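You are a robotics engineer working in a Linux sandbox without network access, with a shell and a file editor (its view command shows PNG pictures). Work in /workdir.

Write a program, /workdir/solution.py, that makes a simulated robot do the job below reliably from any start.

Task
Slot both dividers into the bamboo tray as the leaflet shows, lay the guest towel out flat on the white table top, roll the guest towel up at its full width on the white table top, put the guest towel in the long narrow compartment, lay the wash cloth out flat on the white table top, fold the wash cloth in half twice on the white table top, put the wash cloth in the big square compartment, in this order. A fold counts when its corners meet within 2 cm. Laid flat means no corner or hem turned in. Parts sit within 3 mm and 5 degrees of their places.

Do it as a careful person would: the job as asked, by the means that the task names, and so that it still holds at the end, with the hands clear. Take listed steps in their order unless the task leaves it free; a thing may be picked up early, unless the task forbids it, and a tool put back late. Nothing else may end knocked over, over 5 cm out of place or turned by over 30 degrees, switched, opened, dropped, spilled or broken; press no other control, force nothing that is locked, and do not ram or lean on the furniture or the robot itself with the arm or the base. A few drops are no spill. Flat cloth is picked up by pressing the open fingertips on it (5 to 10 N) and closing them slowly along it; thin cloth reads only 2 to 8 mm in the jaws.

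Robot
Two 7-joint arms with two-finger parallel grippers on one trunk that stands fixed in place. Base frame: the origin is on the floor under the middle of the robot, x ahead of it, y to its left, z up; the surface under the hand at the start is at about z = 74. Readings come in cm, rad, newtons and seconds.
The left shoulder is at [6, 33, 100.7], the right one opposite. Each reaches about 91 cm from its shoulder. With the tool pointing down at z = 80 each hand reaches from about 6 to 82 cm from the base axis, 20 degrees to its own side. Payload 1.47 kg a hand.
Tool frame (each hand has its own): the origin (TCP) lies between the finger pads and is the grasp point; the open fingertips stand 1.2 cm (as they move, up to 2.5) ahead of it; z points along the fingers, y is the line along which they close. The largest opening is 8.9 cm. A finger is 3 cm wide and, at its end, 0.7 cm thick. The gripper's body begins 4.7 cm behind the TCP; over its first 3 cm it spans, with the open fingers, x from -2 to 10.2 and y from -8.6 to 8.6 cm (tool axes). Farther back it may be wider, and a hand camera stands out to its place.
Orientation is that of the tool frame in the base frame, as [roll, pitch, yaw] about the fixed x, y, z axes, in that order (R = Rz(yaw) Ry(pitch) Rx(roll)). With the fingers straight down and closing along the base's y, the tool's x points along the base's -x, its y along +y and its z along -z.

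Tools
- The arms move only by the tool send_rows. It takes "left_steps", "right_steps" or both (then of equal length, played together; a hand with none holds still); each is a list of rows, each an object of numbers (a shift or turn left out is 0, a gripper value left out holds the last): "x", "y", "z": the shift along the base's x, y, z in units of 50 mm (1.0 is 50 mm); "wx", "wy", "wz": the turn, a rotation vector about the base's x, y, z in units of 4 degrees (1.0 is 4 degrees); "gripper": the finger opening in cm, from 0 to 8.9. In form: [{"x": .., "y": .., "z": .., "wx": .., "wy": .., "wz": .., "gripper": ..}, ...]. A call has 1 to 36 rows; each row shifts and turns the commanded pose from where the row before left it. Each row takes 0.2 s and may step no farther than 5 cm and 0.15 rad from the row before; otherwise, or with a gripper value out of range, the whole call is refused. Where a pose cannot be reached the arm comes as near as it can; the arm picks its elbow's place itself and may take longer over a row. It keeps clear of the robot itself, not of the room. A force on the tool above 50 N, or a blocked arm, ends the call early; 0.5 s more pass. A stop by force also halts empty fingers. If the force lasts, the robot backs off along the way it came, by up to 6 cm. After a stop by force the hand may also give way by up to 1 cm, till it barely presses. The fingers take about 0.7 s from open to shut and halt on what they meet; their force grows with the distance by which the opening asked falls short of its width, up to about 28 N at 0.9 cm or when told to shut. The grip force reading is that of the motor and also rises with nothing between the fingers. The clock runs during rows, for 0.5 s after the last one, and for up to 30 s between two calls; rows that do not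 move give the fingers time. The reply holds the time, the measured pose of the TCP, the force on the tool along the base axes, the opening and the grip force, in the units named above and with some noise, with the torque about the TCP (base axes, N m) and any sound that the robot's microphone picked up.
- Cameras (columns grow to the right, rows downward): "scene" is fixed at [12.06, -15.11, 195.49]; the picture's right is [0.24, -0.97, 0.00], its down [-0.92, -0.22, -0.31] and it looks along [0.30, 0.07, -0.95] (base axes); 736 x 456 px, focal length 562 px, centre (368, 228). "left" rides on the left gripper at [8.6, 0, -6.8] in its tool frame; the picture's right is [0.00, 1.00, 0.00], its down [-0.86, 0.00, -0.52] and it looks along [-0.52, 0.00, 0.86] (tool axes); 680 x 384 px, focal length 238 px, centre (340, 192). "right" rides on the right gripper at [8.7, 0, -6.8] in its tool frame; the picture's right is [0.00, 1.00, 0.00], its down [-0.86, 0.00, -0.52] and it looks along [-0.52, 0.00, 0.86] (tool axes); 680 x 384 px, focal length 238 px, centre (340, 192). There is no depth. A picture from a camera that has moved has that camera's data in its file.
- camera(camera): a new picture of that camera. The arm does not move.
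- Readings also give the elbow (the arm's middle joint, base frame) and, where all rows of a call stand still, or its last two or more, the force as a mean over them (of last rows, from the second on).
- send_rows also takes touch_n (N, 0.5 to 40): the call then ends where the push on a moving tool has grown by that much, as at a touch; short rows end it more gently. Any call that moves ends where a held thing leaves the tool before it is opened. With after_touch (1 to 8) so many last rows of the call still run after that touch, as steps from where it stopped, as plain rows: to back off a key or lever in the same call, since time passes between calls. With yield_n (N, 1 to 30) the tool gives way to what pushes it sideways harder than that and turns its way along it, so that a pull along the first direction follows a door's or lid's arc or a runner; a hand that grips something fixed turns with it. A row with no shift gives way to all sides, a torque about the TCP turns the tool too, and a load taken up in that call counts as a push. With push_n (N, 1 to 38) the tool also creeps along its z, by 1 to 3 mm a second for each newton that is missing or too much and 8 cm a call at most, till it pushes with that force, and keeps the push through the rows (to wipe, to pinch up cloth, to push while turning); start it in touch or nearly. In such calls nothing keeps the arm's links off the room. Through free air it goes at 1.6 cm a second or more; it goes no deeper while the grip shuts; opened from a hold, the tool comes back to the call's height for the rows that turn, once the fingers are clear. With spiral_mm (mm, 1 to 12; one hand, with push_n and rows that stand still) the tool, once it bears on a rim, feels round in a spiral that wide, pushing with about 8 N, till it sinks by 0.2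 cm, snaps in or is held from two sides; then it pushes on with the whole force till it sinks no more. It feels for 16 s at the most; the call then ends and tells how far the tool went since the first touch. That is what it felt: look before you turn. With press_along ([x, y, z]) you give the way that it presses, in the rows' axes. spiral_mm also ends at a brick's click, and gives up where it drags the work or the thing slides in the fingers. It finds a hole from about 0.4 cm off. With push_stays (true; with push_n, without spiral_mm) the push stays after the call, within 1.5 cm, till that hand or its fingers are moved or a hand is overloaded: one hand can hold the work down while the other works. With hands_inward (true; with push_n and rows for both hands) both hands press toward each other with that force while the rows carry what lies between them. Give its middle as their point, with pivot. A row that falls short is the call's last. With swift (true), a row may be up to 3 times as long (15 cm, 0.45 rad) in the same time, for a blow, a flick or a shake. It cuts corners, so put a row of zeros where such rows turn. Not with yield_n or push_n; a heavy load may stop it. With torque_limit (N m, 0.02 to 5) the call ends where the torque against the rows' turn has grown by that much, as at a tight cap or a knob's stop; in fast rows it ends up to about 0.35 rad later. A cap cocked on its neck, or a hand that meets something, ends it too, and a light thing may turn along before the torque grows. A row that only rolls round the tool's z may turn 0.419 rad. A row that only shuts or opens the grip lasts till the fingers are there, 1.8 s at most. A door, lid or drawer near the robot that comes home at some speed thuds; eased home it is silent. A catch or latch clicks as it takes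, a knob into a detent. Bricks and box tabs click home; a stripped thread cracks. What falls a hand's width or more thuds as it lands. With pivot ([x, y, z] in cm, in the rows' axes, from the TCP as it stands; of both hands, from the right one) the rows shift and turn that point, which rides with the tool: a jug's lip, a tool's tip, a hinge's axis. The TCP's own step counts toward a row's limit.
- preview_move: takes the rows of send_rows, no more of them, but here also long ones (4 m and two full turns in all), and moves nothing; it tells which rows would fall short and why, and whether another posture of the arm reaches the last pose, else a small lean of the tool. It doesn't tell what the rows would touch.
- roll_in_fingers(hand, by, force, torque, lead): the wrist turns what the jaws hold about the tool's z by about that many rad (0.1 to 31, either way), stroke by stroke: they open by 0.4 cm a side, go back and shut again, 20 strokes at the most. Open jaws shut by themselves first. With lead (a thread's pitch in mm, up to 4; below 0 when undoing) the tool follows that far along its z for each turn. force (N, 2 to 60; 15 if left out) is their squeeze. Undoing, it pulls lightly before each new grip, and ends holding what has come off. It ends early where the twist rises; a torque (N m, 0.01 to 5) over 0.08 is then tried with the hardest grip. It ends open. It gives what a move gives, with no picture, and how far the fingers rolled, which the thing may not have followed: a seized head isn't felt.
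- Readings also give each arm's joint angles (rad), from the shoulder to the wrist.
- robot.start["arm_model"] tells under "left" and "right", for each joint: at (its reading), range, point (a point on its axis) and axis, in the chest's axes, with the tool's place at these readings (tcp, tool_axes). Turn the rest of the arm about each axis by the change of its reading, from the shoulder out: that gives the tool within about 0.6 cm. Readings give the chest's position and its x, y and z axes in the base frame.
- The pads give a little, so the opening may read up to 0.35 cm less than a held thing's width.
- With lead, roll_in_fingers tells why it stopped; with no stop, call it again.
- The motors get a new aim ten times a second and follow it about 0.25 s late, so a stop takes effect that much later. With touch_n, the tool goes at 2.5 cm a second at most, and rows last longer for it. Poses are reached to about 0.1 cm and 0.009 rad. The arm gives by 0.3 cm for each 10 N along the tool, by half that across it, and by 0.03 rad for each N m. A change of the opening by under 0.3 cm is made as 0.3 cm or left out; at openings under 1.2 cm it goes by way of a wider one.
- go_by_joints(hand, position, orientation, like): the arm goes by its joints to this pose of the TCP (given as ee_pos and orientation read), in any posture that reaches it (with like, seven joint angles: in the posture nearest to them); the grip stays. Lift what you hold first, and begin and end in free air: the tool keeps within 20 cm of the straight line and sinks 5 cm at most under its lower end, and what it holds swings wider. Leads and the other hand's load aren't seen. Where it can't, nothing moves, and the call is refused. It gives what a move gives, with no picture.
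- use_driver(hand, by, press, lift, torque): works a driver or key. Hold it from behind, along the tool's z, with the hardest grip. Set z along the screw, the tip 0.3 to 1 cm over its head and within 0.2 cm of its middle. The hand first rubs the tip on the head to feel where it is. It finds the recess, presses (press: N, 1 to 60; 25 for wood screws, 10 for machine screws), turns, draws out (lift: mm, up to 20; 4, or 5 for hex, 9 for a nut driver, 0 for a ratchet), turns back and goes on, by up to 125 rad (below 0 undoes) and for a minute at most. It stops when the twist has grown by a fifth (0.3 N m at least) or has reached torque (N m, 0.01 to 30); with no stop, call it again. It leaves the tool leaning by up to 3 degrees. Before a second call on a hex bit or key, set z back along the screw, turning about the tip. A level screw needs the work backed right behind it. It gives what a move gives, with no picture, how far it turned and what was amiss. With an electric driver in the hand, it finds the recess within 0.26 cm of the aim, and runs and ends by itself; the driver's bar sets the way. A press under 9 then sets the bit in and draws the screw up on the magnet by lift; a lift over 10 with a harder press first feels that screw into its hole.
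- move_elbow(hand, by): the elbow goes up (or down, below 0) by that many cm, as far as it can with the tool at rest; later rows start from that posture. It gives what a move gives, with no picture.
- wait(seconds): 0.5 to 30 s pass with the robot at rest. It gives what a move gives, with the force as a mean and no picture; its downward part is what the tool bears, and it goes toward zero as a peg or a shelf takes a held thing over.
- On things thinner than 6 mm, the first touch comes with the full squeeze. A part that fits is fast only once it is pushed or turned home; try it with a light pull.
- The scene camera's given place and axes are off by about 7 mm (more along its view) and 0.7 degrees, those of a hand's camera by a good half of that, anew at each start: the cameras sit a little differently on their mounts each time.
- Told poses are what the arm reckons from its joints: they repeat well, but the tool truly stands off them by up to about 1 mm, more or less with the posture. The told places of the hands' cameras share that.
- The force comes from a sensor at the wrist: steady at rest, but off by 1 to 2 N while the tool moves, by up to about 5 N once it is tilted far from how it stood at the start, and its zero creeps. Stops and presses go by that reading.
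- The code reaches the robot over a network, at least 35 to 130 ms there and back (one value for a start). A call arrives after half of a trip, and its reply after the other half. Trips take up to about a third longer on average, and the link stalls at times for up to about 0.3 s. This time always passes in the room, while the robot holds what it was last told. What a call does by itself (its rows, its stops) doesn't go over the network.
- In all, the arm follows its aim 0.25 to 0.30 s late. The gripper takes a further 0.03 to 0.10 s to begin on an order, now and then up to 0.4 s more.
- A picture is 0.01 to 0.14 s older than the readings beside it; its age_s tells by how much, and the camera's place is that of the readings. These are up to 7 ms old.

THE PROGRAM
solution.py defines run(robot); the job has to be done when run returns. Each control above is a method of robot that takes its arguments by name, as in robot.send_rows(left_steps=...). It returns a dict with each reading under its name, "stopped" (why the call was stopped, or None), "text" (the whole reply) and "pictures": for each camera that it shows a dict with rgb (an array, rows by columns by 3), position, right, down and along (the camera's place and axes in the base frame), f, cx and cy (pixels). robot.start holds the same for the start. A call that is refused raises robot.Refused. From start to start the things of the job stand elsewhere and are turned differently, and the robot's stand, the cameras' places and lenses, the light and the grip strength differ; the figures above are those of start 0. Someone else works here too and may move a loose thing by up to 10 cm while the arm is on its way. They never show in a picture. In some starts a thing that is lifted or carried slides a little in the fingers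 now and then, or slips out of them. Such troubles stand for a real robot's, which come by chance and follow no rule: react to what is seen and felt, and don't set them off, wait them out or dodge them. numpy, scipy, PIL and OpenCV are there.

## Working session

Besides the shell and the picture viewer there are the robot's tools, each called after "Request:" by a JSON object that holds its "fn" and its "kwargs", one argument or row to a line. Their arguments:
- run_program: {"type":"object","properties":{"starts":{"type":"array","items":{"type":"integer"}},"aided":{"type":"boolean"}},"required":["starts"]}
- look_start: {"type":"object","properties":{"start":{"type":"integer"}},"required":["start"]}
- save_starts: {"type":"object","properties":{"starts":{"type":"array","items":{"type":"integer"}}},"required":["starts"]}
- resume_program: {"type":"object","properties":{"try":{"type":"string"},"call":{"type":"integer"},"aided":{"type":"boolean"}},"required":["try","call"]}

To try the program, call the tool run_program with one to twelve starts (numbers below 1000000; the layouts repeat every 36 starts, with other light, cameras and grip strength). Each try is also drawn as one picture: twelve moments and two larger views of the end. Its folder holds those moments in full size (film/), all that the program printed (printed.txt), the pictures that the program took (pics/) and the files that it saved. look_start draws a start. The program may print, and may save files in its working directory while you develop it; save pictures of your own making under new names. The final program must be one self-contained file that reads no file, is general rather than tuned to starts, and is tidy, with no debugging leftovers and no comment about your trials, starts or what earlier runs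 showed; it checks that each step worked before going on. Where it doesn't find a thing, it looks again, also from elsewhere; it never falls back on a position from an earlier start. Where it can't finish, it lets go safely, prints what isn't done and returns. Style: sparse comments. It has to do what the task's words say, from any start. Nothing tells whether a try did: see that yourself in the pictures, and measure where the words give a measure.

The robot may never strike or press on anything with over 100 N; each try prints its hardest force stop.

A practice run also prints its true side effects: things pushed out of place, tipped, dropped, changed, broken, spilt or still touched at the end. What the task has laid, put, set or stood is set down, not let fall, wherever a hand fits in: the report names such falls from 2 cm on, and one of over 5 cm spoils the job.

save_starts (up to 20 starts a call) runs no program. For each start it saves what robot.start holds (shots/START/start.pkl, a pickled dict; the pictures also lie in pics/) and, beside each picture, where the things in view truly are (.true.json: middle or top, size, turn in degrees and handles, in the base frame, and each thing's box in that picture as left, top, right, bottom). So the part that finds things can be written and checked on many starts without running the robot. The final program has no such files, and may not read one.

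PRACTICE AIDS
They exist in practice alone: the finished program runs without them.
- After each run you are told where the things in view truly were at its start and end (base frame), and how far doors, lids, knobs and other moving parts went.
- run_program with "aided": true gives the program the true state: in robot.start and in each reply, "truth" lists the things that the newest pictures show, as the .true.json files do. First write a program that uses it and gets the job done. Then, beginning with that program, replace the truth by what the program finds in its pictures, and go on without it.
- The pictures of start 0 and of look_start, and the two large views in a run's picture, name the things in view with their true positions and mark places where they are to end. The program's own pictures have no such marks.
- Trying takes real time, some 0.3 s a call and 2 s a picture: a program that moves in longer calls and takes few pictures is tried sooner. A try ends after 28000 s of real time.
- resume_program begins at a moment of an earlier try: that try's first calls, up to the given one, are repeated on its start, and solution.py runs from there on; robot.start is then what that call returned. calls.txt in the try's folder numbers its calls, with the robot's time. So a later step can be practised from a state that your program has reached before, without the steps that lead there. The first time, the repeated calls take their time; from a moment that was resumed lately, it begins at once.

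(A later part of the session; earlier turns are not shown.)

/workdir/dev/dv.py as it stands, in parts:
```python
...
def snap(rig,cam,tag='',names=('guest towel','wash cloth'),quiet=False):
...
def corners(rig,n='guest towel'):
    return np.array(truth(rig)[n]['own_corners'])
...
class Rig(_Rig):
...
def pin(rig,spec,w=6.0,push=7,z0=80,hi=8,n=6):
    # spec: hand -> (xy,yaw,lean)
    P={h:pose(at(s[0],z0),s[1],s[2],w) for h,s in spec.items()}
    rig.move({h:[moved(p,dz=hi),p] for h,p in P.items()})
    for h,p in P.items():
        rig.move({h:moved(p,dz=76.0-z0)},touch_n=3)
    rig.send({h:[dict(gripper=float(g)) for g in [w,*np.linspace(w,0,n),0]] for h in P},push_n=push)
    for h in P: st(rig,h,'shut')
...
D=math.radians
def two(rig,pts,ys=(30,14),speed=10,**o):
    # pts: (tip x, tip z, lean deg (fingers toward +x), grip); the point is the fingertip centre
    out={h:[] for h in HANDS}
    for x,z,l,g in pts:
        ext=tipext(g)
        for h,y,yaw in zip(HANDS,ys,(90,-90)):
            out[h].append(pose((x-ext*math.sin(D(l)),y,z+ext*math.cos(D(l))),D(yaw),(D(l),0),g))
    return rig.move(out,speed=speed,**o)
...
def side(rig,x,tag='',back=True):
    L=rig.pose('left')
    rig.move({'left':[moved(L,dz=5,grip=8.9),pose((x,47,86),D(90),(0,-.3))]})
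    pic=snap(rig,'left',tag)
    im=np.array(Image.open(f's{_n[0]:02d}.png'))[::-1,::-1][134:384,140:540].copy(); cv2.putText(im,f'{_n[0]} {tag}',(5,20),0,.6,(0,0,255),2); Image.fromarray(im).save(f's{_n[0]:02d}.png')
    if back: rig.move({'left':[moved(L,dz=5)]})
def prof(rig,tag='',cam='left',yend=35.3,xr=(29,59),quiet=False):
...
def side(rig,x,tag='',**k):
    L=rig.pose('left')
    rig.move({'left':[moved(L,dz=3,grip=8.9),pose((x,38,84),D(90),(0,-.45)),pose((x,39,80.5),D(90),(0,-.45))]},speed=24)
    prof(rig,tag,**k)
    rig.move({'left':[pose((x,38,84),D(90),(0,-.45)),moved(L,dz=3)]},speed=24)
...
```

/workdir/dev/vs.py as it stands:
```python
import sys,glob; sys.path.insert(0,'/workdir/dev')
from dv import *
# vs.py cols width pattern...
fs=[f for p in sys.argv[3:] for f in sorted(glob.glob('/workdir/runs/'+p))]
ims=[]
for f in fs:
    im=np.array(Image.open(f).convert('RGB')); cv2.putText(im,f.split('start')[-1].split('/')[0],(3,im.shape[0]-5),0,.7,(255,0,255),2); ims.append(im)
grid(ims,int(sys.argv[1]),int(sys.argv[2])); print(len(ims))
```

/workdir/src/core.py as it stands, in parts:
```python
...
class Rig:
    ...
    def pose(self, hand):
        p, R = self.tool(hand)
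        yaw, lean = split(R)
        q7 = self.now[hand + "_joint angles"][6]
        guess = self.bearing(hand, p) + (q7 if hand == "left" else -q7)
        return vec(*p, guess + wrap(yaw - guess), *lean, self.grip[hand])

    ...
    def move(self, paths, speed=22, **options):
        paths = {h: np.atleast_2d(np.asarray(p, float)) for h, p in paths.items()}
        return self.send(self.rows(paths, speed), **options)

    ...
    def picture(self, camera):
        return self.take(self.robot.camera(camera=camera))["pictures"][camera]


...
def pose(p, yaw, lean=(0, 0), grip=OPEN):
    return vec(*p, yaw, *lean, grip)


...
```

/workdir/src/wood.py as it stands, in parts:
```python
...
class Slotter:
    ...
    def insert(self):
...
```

View /workdir/dev/a.png

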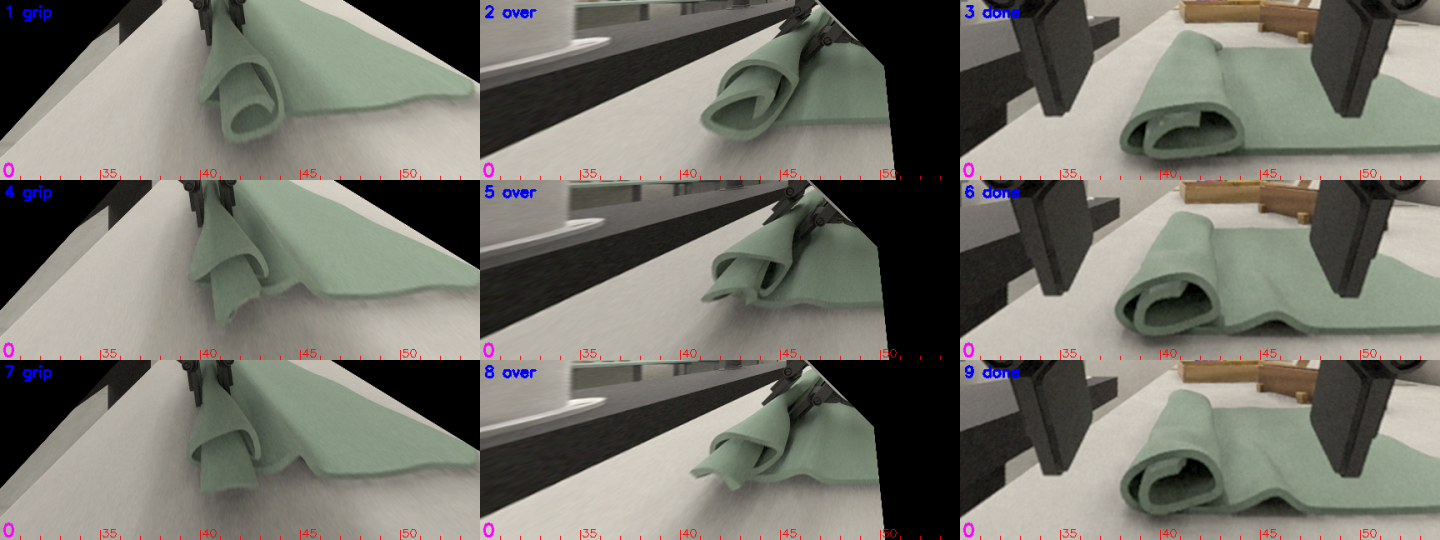

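```bash
cd /workdir; cat runs/017_start0/solution.py | head -30; cat runs/019_start0/solution.py; cat runs/019_start0/printed.txt | cut -c1-160 | head -20; cat > solution.py <<'E'
import sys; sys.path.insert(0,'/workdir/dev')
from dv import *
def run(robot):
    rig=Rig(robot); t0=time.time()
    rig.picture('left'); c=corners(rig); print(c)
    xl,xr=60.6,59.7; nose=38.45
    pin(rig,{'left':((xl-1.0,30),D(90),(0,0)),'right':((xr-1.0,14),D(-90),(0,0))},w=4,push=6,hi=3)
    f=44.3
    two(rig,[(f+12,77.5,0,0),(f+9,82.5,0,0),(f+4,85.5,5,0),(f-1.5,85,15,0)],speed=10); prof(rig,'up',xr=(30,54))
    two(rig,[(f-5.5,82,28,0),(f-7.7,78.7,35,0),(f-7.7,76.3,35,0)],speed=8); prof(rig,'over',xr=(30,54))
    two(rig,[(f-7.7,76.3,35,1.8),(f-7.7,76.3,35,1.8),(f-10,78,35,1.8),(f-11,82,10,3)],speed=6)
    x=side(rig,40,'done'); print(x)
    rig.move({'left':pose((46,24,100),0,(.54,0)),'right':pose((40,-15,100),0)})
    snap(rig,'left')
E
```

```text
import sys; sys.path.insert(0,'/workdir/dev')
from dv import *
def run(robot):
    rig=Rig(robot); t0=time.time()
    rig.grip={'left':0,'right':0}
    two(rig,[(41,75.9,-40,1.5),(41,75.9,-40,1.5),(43.5,76.5,-20,1.5),(44,82,0,2)])
    palm(rig,[(38,82)],speed=20)
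    x=side(rig,38,'fold'); print(x)
    for h in (75.3,75.6,75.9,76.2):
        palm(rig,[(x-1.5,80),(x-1.5,h-.3)],speed=15)
        palm(rig,[(x+.5,h),(x+6,h+.2),(x+6.5,80)])
        x=side(rig,x+4,'rub'); print(x)
    print(time.time()-t0)
import sys; sys.path.insert(0,'/workdir/dev')
from dv import *
def flip(rig,xn,b,h,l0=25,g=4.0,back=5,extra=1.0):
    zr=74.1+.7*math.sin(D(l0)); gs=0.4*(h/0.75)
    two(rig,[jaw(xn-1.5,80,l0,g),jaw(xn-1,zr,l0,g),jaw(xn-.1,zr,l0,g)],speed=15)
    pts=[]
    for gg in np.linspace(g,0,9)[1:]:
        w=max(gg,gs); pts.append(jaw(xn-.1+(g-w)*.3,max(zr,74.1+gs*.8-w*math.sin(D(l0))),l0,gg,w))
    two(rig,pts+[pts[-1]]*2,speed=15); prof(rig,'grip',xr=(28,52))
    r=b-1.6+extra; px=xn+b-back
    two(rig,[(xn+1-back*.3,74.6+r*.7,10,0),(px,74.8+r,-15,0),(px+r*.7,75+r*.7,-35,0),(px+r+.5,75.3+gs*.4,-42,0)],speed=8); prof(rig,'over',xr=(28,52))
    x,z=px+r+.5,75.4+gs*.4
    two(rig,[(x,z,-42,gs+.6),(x,z,-42,gs+.6),(x+2.2,z+.6,-42,gs+.6)],speed=6); prof(rig,'out',xr=(28,52))
    two(rig,[(x+3.5,z+2,-25,gs+.6),(x+3,82,0,3)],speed=12)
def run(robot):
    rig=Rig(robot); t0=time.time()
    x=36.25
    flip(rig,x,6,1.5,back=6.5)
    x=side(rig,40,'flip'); print(x)
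    flip(rig,x,6.5,2.2,g=4.5,back=6.5,extra=.5)
    x=side(rig,40,'flip'); print(x)
    print(time.time()-t0)
1 grip 76.9 [(67.2, 76.9), (69.1, 74.8), (41.1, 74.9), (43.3, 74.9)] {'lies_open': 0.83} 0.72
2 over 77.6 [(64.3, 74.7), (65.8, 74.8), (38.8, 74.9), (39.9, 74.9)] {'lies_open': 0.71} 0.52
STOP 178.4 right hand out of reach, approached as far as the arm can
3 out 77.7 [(64.3, 74.7), (65.8, 74.8), (38.8, 74.9), (39.8, 74.9)] {'lies_open': 0.71} 1.44
4 flip 77.3 [(64.3, 74.7), (65.8, 74.8), (38.8, 74.9), (39.8, 75.1)] {'lies_open': 0.7} 8.88
37.60000000000011
5 grip 77.5 [(64.3, 74.7), (65.8, 74.8), (38.9, 75.2), (39.5, 75.6)] {'lies_open': 0.71} 0.72
STOP 195.4 right hand out of reach, approached as far as the arm can
6 over 77.4 [(59.4, 74.7), (61.6, 74.8), (43.9, 76.2), (42.9, 75.4)] {'lies_open': 0.57} 0.64
STOP 196.9 right hand out of reach, approached as far as the arm can
7 out 77.4 [(59.4, 74.7), (61.0, 74.8), (43.3, 76.1), (42.3, 75.4)] {'lies_open': 0.57} 1.72
8 flip 77.4 [(59.4, 74.7), (61.0, 74.8), (43.7, 76.0), (43.1, 75.5)] {'lies_open': 0.57} 8.88
38.45000000000012
101.74931788444519
```

Request:
{"fn": "resume_program", "kwargs": {
  "try": "runs/019_start0",
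  "call": 81,
  "aided": true
}}

```text
start 0: the program ran to its end; ended at 231 s after 15 calls; force stops 0; side effects: none; picture: runs/031_start0/film.png
truly, at the start (base frame, cm): bamboo tray middle [51.0, -46.8, 76.2], turned 173.0 degrees; long divider middle [62.0, -7.1, 76.9], turned -108.0 degrees; short divider middle [57.7, -5.6, 76.9], turned -108.0 degrees; guest towel middle [42.9, 31.3, 76.1], its own corners [[31.7, 27.8, 74.5], [45.3, 20.8, 76.9], [54.7, 21.0, 74.8], [34.2, 34.5, 78.6]], 29% lying open; white table top top [64.0, -5.0, 74.0], turned -90.0 degrees; long narrow compartment top [61.0, -47.9, 74.6], turned 173.0 degrees; wash cloth middle [69.7, 21.9, 76.0], its own corners [[74.3, 9.0, 74.3], [72.3, 23.0, 74.3], [72.8, 32.5, 74.3], [59.4, 19.0, 74.8]], 32% lying open; big square compartment top [46.8, -39.7, 74.6], turned 173.0 degrees; divider rack middle [59.8, -7.1, 74.9], turned -108.0 degrees; leaflet middle [84.8, -44.9, 87.3], turned -91.0 degrees
truly, at the end (base frame, cm): bamboo tray middle [51.0, -46.8, 76.2], turned 173.0 degrees; long divider middle [62.0, -7.1, 76.9], turned -108.0 degrees; short divider middle [57.7, -5.6, 76.9], turned -108.0 degrees; guest towel middle [41.7, 20.9, 75.4], its own corners [[33.8, 6.3, 74.3], [33.4, 33.3, 74.3], [44.1, 35.2, 76.3], [43.4, 8.3, 75.4]], 36% lying open; white table top top [64.0, -5.0, 74.0], turned -90.0 degrees; long narrow compartment top [61.0, -47.9, 74.6], turned 173.0 degrees; wash cloth middle [87.0, 50.3, 75.8], its own corners [[84.6, 39.0, 74.8], [89.4, 47.2, 74.3], [91.9, 59.1, 74.3], [79.8, 43.4, 74.7]], 36% lying open; big square compartment top [46.8, -39.7, 74.6], turned 173.0 degrees; divider rack middle [59.8, -7.1, 74.9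], turned -108.0 degrees
[[59.4  5.8 74.7]
 [61.  33.3 74.8]
 [43.7 35.2 76. ]
 [43.1  8.5 75.5]]
shut left [59.68 29.88 76.83  1.57 -0.   -0.01  0.  ] w 0.88 F [-1.8 -0.3  7.1] t 214.9 
shut right [58.7  14.22 76.83 -1.57  0.01  0.    0.  ] w 0.48 F [-1.8  0.6  6.3] t 214.9 
1 up 86.9 [(44.6, 85.9), (42.1, 86.9), (45.2, 76.0), (44.8, 75.5)] {'lies_open': 0.22} 0.44
2 over 78.0 [(37.3, 77.8), (35.2, 78.0), (44.1, 76.4), (43.4, 75.4)] {'lies_open': 0.29} 0.44
STOP 223.6 left hand out of reach, approached as far as the arm can
STOP 225.0 left hand out of reach, approached as far as the arm can
3 done 77.4 [(33.8, 74.3), (33.4, 74.3), (44.1, 76.3), (43.4, 75.4)] {'lies_open': 0.36} 2.96
STOP 227.8 left hand out of reach, approached as far as the arm can
38.35000000000012
4  {'centre': [41.7, 20.9, 75.4], 'top_z': 77.4, 'own_corners': [[33.8, 6.3, 74.3], [33.4, 33.3, 74.3], [44.1, 35.2, 76.3], [43.4, 8.3, 75.4]], 'lies_open': 0.36}
```

```bash
cd /workdir; python3 dev/vs.py 2 560 '031_start0/s0*.png'
```

```text
4
```

View /workdir/dev/a.png

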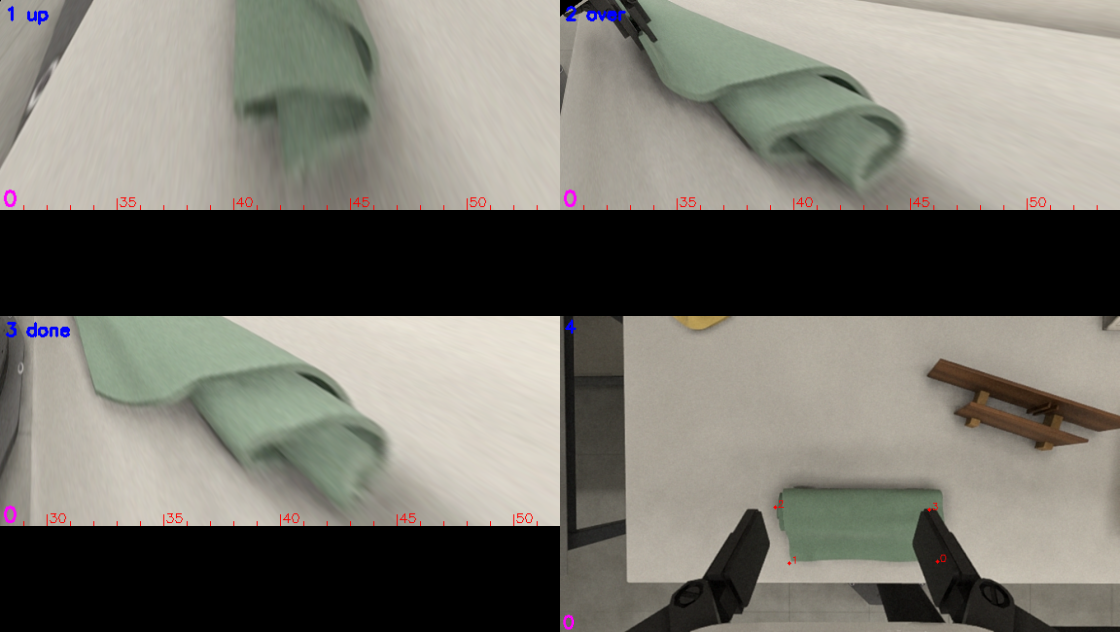

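```bash
cd /workdir; python3 dev/vs.py 3 440 '020_start0/s0*.png'; cut -c1-120 runs/020_start0/printed.txt | grep -v STOP; grep -n "def run" -A22 runs/016_start0/solution.py | head -40
```

```text
9
1 grip 77.6 [(59.1, 74.7), (60.4, 74.8), (42.6, 75.5), (41.9, 75.3)] {'lies_open': 0.56} 0.96
2 over 77.8 [(50.6, 74.7), (52.0, 74.8), (37.6, 75.4), (38.6, 75.5)] {'lies_open': 0.42} 0.8
3 flip 77.6 [(50.5, 74.7), (52.3, 74.8), (38.3, 75.3), (38.9, 75.5)] {'lies_open': 0.41} 8.88
36.55000000000011
4 grip 78.3 [(50.1, 74.7), (52.4, 74.8), (37.4, 76.1), (38.3, 76.6)] {'lies_open': 0.4} 1.48
5 over 78.6 [(43.8, 74.6), (46.0, 74.8), (41.4, 77.2), (42.1, 76.4)] {'lies_open': 0.25} 1.4
6 flip 77.7 [(46.9, 74.5), (49.6, 74.9), (42.3, 75.1), (41.3, 75.9)] {'lies_open': 0.31} 8.88
37.250000000000114
7 grip 78.5 [(46.5, 74.5), (49.6, 74.8), (42.2, 75.0), (40.8, 75.5)] {'lies_open': 0.29} 0.64
8 over 78.5 [(37.6, 74.4), (41.4, 74.2), (38.9, 77.0), (40.1, 75.9)] {'lies_open': 0.2} 0.52
9 flip 78.5 [(36.9, 74.3), (41.3, 74.3), (38.1, 77.4), (40.5, 75.4)] {'lies_open': 0.27} 8.88
36.60000000000011
10  {'centre': [39.8, 20.7, 75.9], 'top_z': 78.5, 'own_corners': [[36.9, 5.3, 74.3], [41.3, 32.5, 74.3], [38.1, 35.6, 77
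140.28237915039062
3:def run(robot):
4-    rig=Rig(robot); t0=time.time()
5-    rig.grip={'left':0,'right':0}
6-    two(rig,[(41,75.9,-45,1.5),(41,75.9,-45,1.5),(44,77,-45,1.5),(44,82,0,2)])
7-    print([l for l in rig.now['text'].split('\n') if not l.startswith(('left_','right_','chest'))], rig.now['stopped'])
8-    st(rig,'left'); st(rig,'right')
9-    for g in (0,2,3,4.5,6,7.5,8.9):
10-        rig.move({'left':[pose((45,48,80),D(90),(0,0),g),pose((45,48,77.2),D(90),(0,0),g)]} if g else {'left':[pose((45,30,86),D(90),(0,0),g),pose((45,48,86),D(90),(0,0),g),pose((45,48,77.2),D(90),(0,0),g)]})
11-        rig.move({'left':pose((45,48,74),D(90),(0,0),g)},speed=.7,touch_n=2)
12-        print(g,rig.pose('left')[2],rig.force('left')[2],end='; ')
```

View /workdir/dev/a.png

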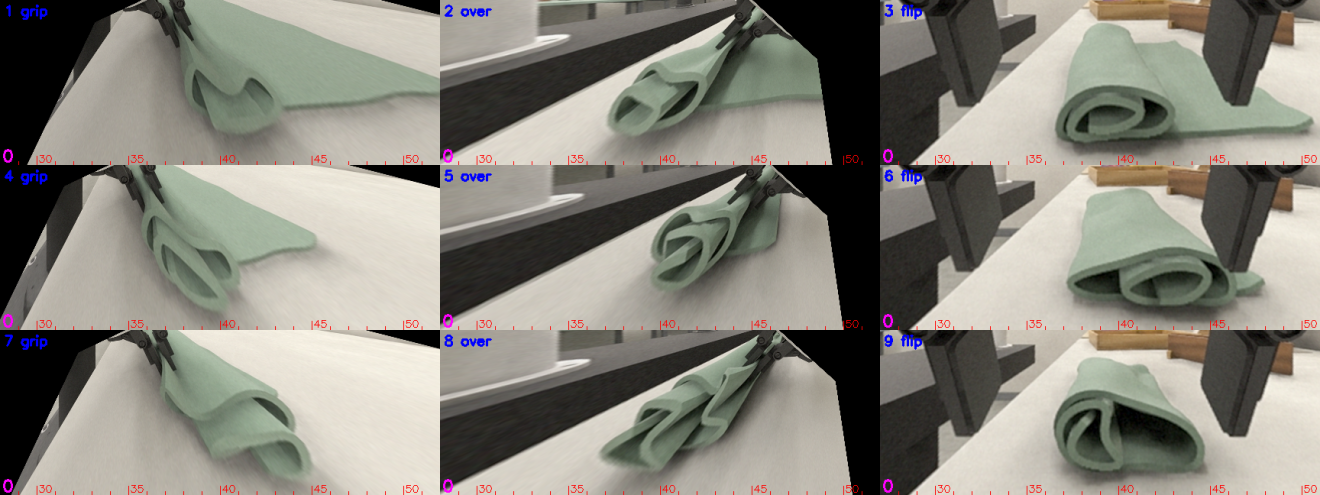

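```bash
cd /workdir; ls; ls src dev runs; wc -l src/*.py; cat src/core.py
```

```text
dev
pics
runs
shots
solution.py
src
start0
dev:
__pycache__
a.png
clothlog.py
drv_flat.py
drv_wood.py
dv.py
hooks.py
lg.sh
m0.png
m1.png
m2.png
mont.py
sheet.py
t_div.py
t_wood.py
tab.py
vs.py

runs:
003_start0
004_start0
005_start0
006_start0
007_start0
007_start2
007_start5
007_start8
008_start0
009_start0
010_start0
011_start0
012_start0
013_start0
014_start0
015_start0
016_start0
017_start0
018_start0
019_start0
020_start0
021_start0
022_start1
022_start11
022_start13
022_start17
022_start22
022_start26
022_start28
022_start33
022_start4
022_start9
023_start0
023_start22
023_start3
024_start36
024_start37
024_start38
024_start40
024_start41
024_start42
024_start43
024_start44
024_start45
024_start51
024_start53
024_start62
025_start41
025_start45
025_start51
025_start53
025_start62
025_start76
026_start51
027_start51
028_start111
028_start120
028_start51
028_start53
028_start74
028_start80
029_start76
030_start0
031_start0

src:
__pycache__
bench.py
cloth.py
core.py
sight.py
wood.py
  175 src/bench.py
  289 src/cloth.py
  230 src/core.py
  329 src/sight.py
  322 src/wood.py
 1345 total
import math

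import cv2
import numpy as np
from scipy import ndimage, optimize
from scipy.spatial.transform import Rotation

HANDS = ("left", "right")
UP = np.array([0.0, 0.0, 1.0])
OPEN = 8.9


class Failed(Exception):
    pass


class Slipped(Exception):
    pass


# ---------------------------------------------------------------- geometry

def vec(*v):
    return np.array(v, float)


def unit(v):
    v = np.asarray(v, float)
    return v / max(np.linalg.norm(v), 1e-9)


def norm(v):
    return float(np.linalg.norm(v))


def heading(a):
    return vec(math.cos(a), math.sin(a))


def angle(v):
    return math.atan2(v[1], v[0])


def perp(v):
    return vec(-v[1], v[0])


def wrap(a, period=2 * math.pi):
    return (a + period / 2) % period - period / 2


def at(xy, z):
    return vec(xy[0], xy[1], z)


def turn(rotvec):
    return Rotation.from_rotvec(rotvec).as_matrix()


def rotvec(R):
    return Rotation.from_matrix(R).as_rotvec()


def down(yaw, lean=None):
    """Fingers down, camera toward `yaw`; `lean` tips the fingers that way by its length in rad."""
    c, s = math.cos(yaw), math.sin(yaw)
    R = np.array([[c, s, 0], [s, -c, 0], [0, 0, -1.0]])
    return R if lean is None else turn(vec(lean[1], -lean[0], 0)) @ R


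def split(R):
    """The (yaw, lean) that `down` turns into R."""
    z = R[:, 2]
    lean = unit(z[:2]) * math.acos(np.clip(-z[2], -1, 1))
    return angle((turn(vec(-lean[1], lean[0], 0)) @ R)[:, 0]), lean


def project(pic, pts):
    d = np.asarray(pts, float) - pic["position"]
    depth = np.maximum(d @ pic["along"], 1e-3)
    return np.stack([pic["cx"] + pic["f"] * (d @ pic["right"]) / depth,
                     pic["cy"] + pic["f"] * (d @ pic["down"]) / depth], -1) - 0.5


def rays(pic, px):
    px = np.asarray(px, float) + 0.5
    return (pic["along"] + (px[..., :1] - pic["cx"]) / pic["f"] * pic["right"]
            + (px[..., 1:] - pic["cy"]) / pic["f"] * pic["down"])


def on_plane(pic, px, z):
    d = rays(pic, px)
    return pic["position"] + d * ((z - pic["position"][2]) / np.minimum(d[..., 2:], -1e-3))


# ---------------------------------------------------------------- arms

def axis_turn(a, q):
    K = np.array([[0, -a[2], a[1]], [a[2], 0, -a[0]], [-a[1], a[0], 0]])
    return np.eye(3) + math.sin(q) * K + (1 - math.cos(q)) * K @ K


class Kinematics:
    def __init__(self, model, chest):
        self.q0 = np.array(model["at"])
        self.low, self.high = np.array(model["range"]).T
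        self.points = np.array(model["point"]) + chest
        self.axes = np.array([unit(a) for a in model["axis"]])
        self.tcp = np.array(model["tcp"]) + chest
        self.tool = Rotation.from_matrix(np.array(model["tool_axes"]).T).as_matrix()
        self.shoulder = self.points[0]
        wrist = self.points[5]
        self.arm = norm(self.points[3] - self.shoulder) + norm(wrist - self.points[3])
        offset = self.tcp - wrist
        self.along = float(offset @ self.tool[:, 2])
        self.aside = math.sqrt(max(norm(offset) ** 2 - self.along ** 2, 0))

    def forward(self, q):
        R, t, points, axes = np.eye(3), np.zeros(3), [], []
        for p, a, dq in zip(self.points, self.axes, q - self.q0):
            points.append(R @ p + t)
            axes.append(R @ a)
            step = axis_turn(a, dq)
            t = t + R @ (p - step @ p)
            R = R @ step
        return R @ self.tcp + t, R @ self.tool, np.array(points), np.array(axes)

    def slack(self, p, R):
        """How much farther the arm could stretch at this pose."""
        v = p - R[:, 2] * self.along - self.shoulder
        axial = float(v @ R[:, 2])
        radial = math.sqrt(max(v @ v - axial ** 2, 0))
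        return self.arm - math.hypot(axial, radial - self.aside)


class Rig:
    """Both arms. A pose is [x, y, z, yaw, lean x, lean y, opening]."""

    def __init__(self, robot):
        self.robot = robot
        self.now = robot.start
        chest = np.array(self.now["chest position"])
        self.arms = {h: Kinematics(self.now["arm_model"][h], chest) for h in HANDS}
        self.grip = {h: min(self.now[h + "_grip_width"], OPEN) for h in HANDS}

    def tool(self, hand):
        return (np.array(self.now[hand + "_ee_pos"], float),
                Rotation.from_euler("xyz", self.now[hand + "_orientation"]).as_matrix())

    def bearing(self, hand, p):
        """The yaw at which the last joint stands near its middle."""
        return angle(np.asarray(p)[:2] - self.arms[hand].shoulder[:2]) + (0.2 if hand == "right" else -0.2)

    def pose(self, hand):
        p, R = self.tool(hand)
        yaw, lean = split(R)
        q7 = self.now[hand + "_joint angles"][6]
        guess = self.bearing(hand, p) + (q7 if hand == "left" else -q7)
        return vec(*p, guess + wrap(yaw - guess), *lean, self.grip[hand])

    def width(self, hand):
        return self.now[hand + "_grip_width"]

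    def force(self, hand):
        return np.array(self.now[hand + "_force"], float)

    def take(self, reply):
        self.now = {**self.now, **reply}
        return reply

    def rows(self, paths, speed):
        last = {h: self.pose(h) for h in paths}
        rows = {h: [] for h in paths}
        for k in range(len(next(iter(paths.values())))):
            count = 1
            for h in paths:
                d = paths[h][k] - last[h]
                count = max(count, norm(d[:3]) / min(speed * 0.2, 4.9),
                            (abs(d[3]) + norm(d[4:6])) / min(0.145, 0.03 + speed * 0.012))
            count = math.ceil(count - 1e-6)
            for h in paths:
                a, b = last[h], np.asarray(paths[h][k], float)
                for i in range(count):
                    u, v = a + (b - a) * i / count, a + (b - a) * (i + 1) / count
                    w = rotvec(down(v[3], v[4:6]) @ down(u[3], u[4:6]).T) / math.radians(4)
                    d = (v - u)[:3] / 5
                    rows[h].append(dict(zip(("x", "y", "z", "wx", "wy", "wz", "gripper"),
                                            map(float, (*d, *w, np.clip(v[6], 0, OPEN))))))
                last[h] = b
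        return rows

    def send(self, rows, **options):
        for k in range(0, len(next(iter(rows.values()))), 36):
            reply = self.take(self.robot.send_rows(**{h + "_steps": r[k:k + 36] for h, r in rows.items()}, **options))
            for h, r in rows.items():
                self.grip[h] = r[k:k + 36][-1].get("gripper", self.grip[h])
            if "left the tool" in (reply["stopped"] or ""):
                raise Slipped(reply["stopped"])
            short = [key for key in reply if "out of reach" in key]
            if reply["stopped"] or short:
                return reply["stopped"] or short[0]
        return None

    def move(self, paths, speed=22, **options):
        paths = {h: np.atleast_2d(np.asarray(p, float)) for h, p in paths.items()}
        return self.send(self.rows(paths, speed), **options)

    def feel(self, hand):
        """Force and torque on the tool at rest."""
        self.send({hand: [{}, {}]})
        return self.force(hand), np.array(self.now[hand + "_wrist_torque"], float)

    def picture(self, camera):
        return self.take(self.robot.camera(camera=camera))["pictures"][camera]


def tip_reach(opening):
    """How far the fingertips stand ahead of the TCP."""
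    return float(np.interp(opening, [0, 2, 3, 4.5, 6, 7.5, OPEN], [2.5, 2.55, 2.5, 2.36, 2.1, 1.73, 1.23]))


def pose(p, yaw, lean=(0, 0), grip=OPEN):
    return vec(*p, yaw, *lean, grip)


def moved(P, dx=0.0, dy=0.0, dz=0.0, grip=None):
    Q = P + vec(dx, dy, dz, 0, 0, 0, 0)
    if grip is not None:
        Q[6] = grip
    return Q
```

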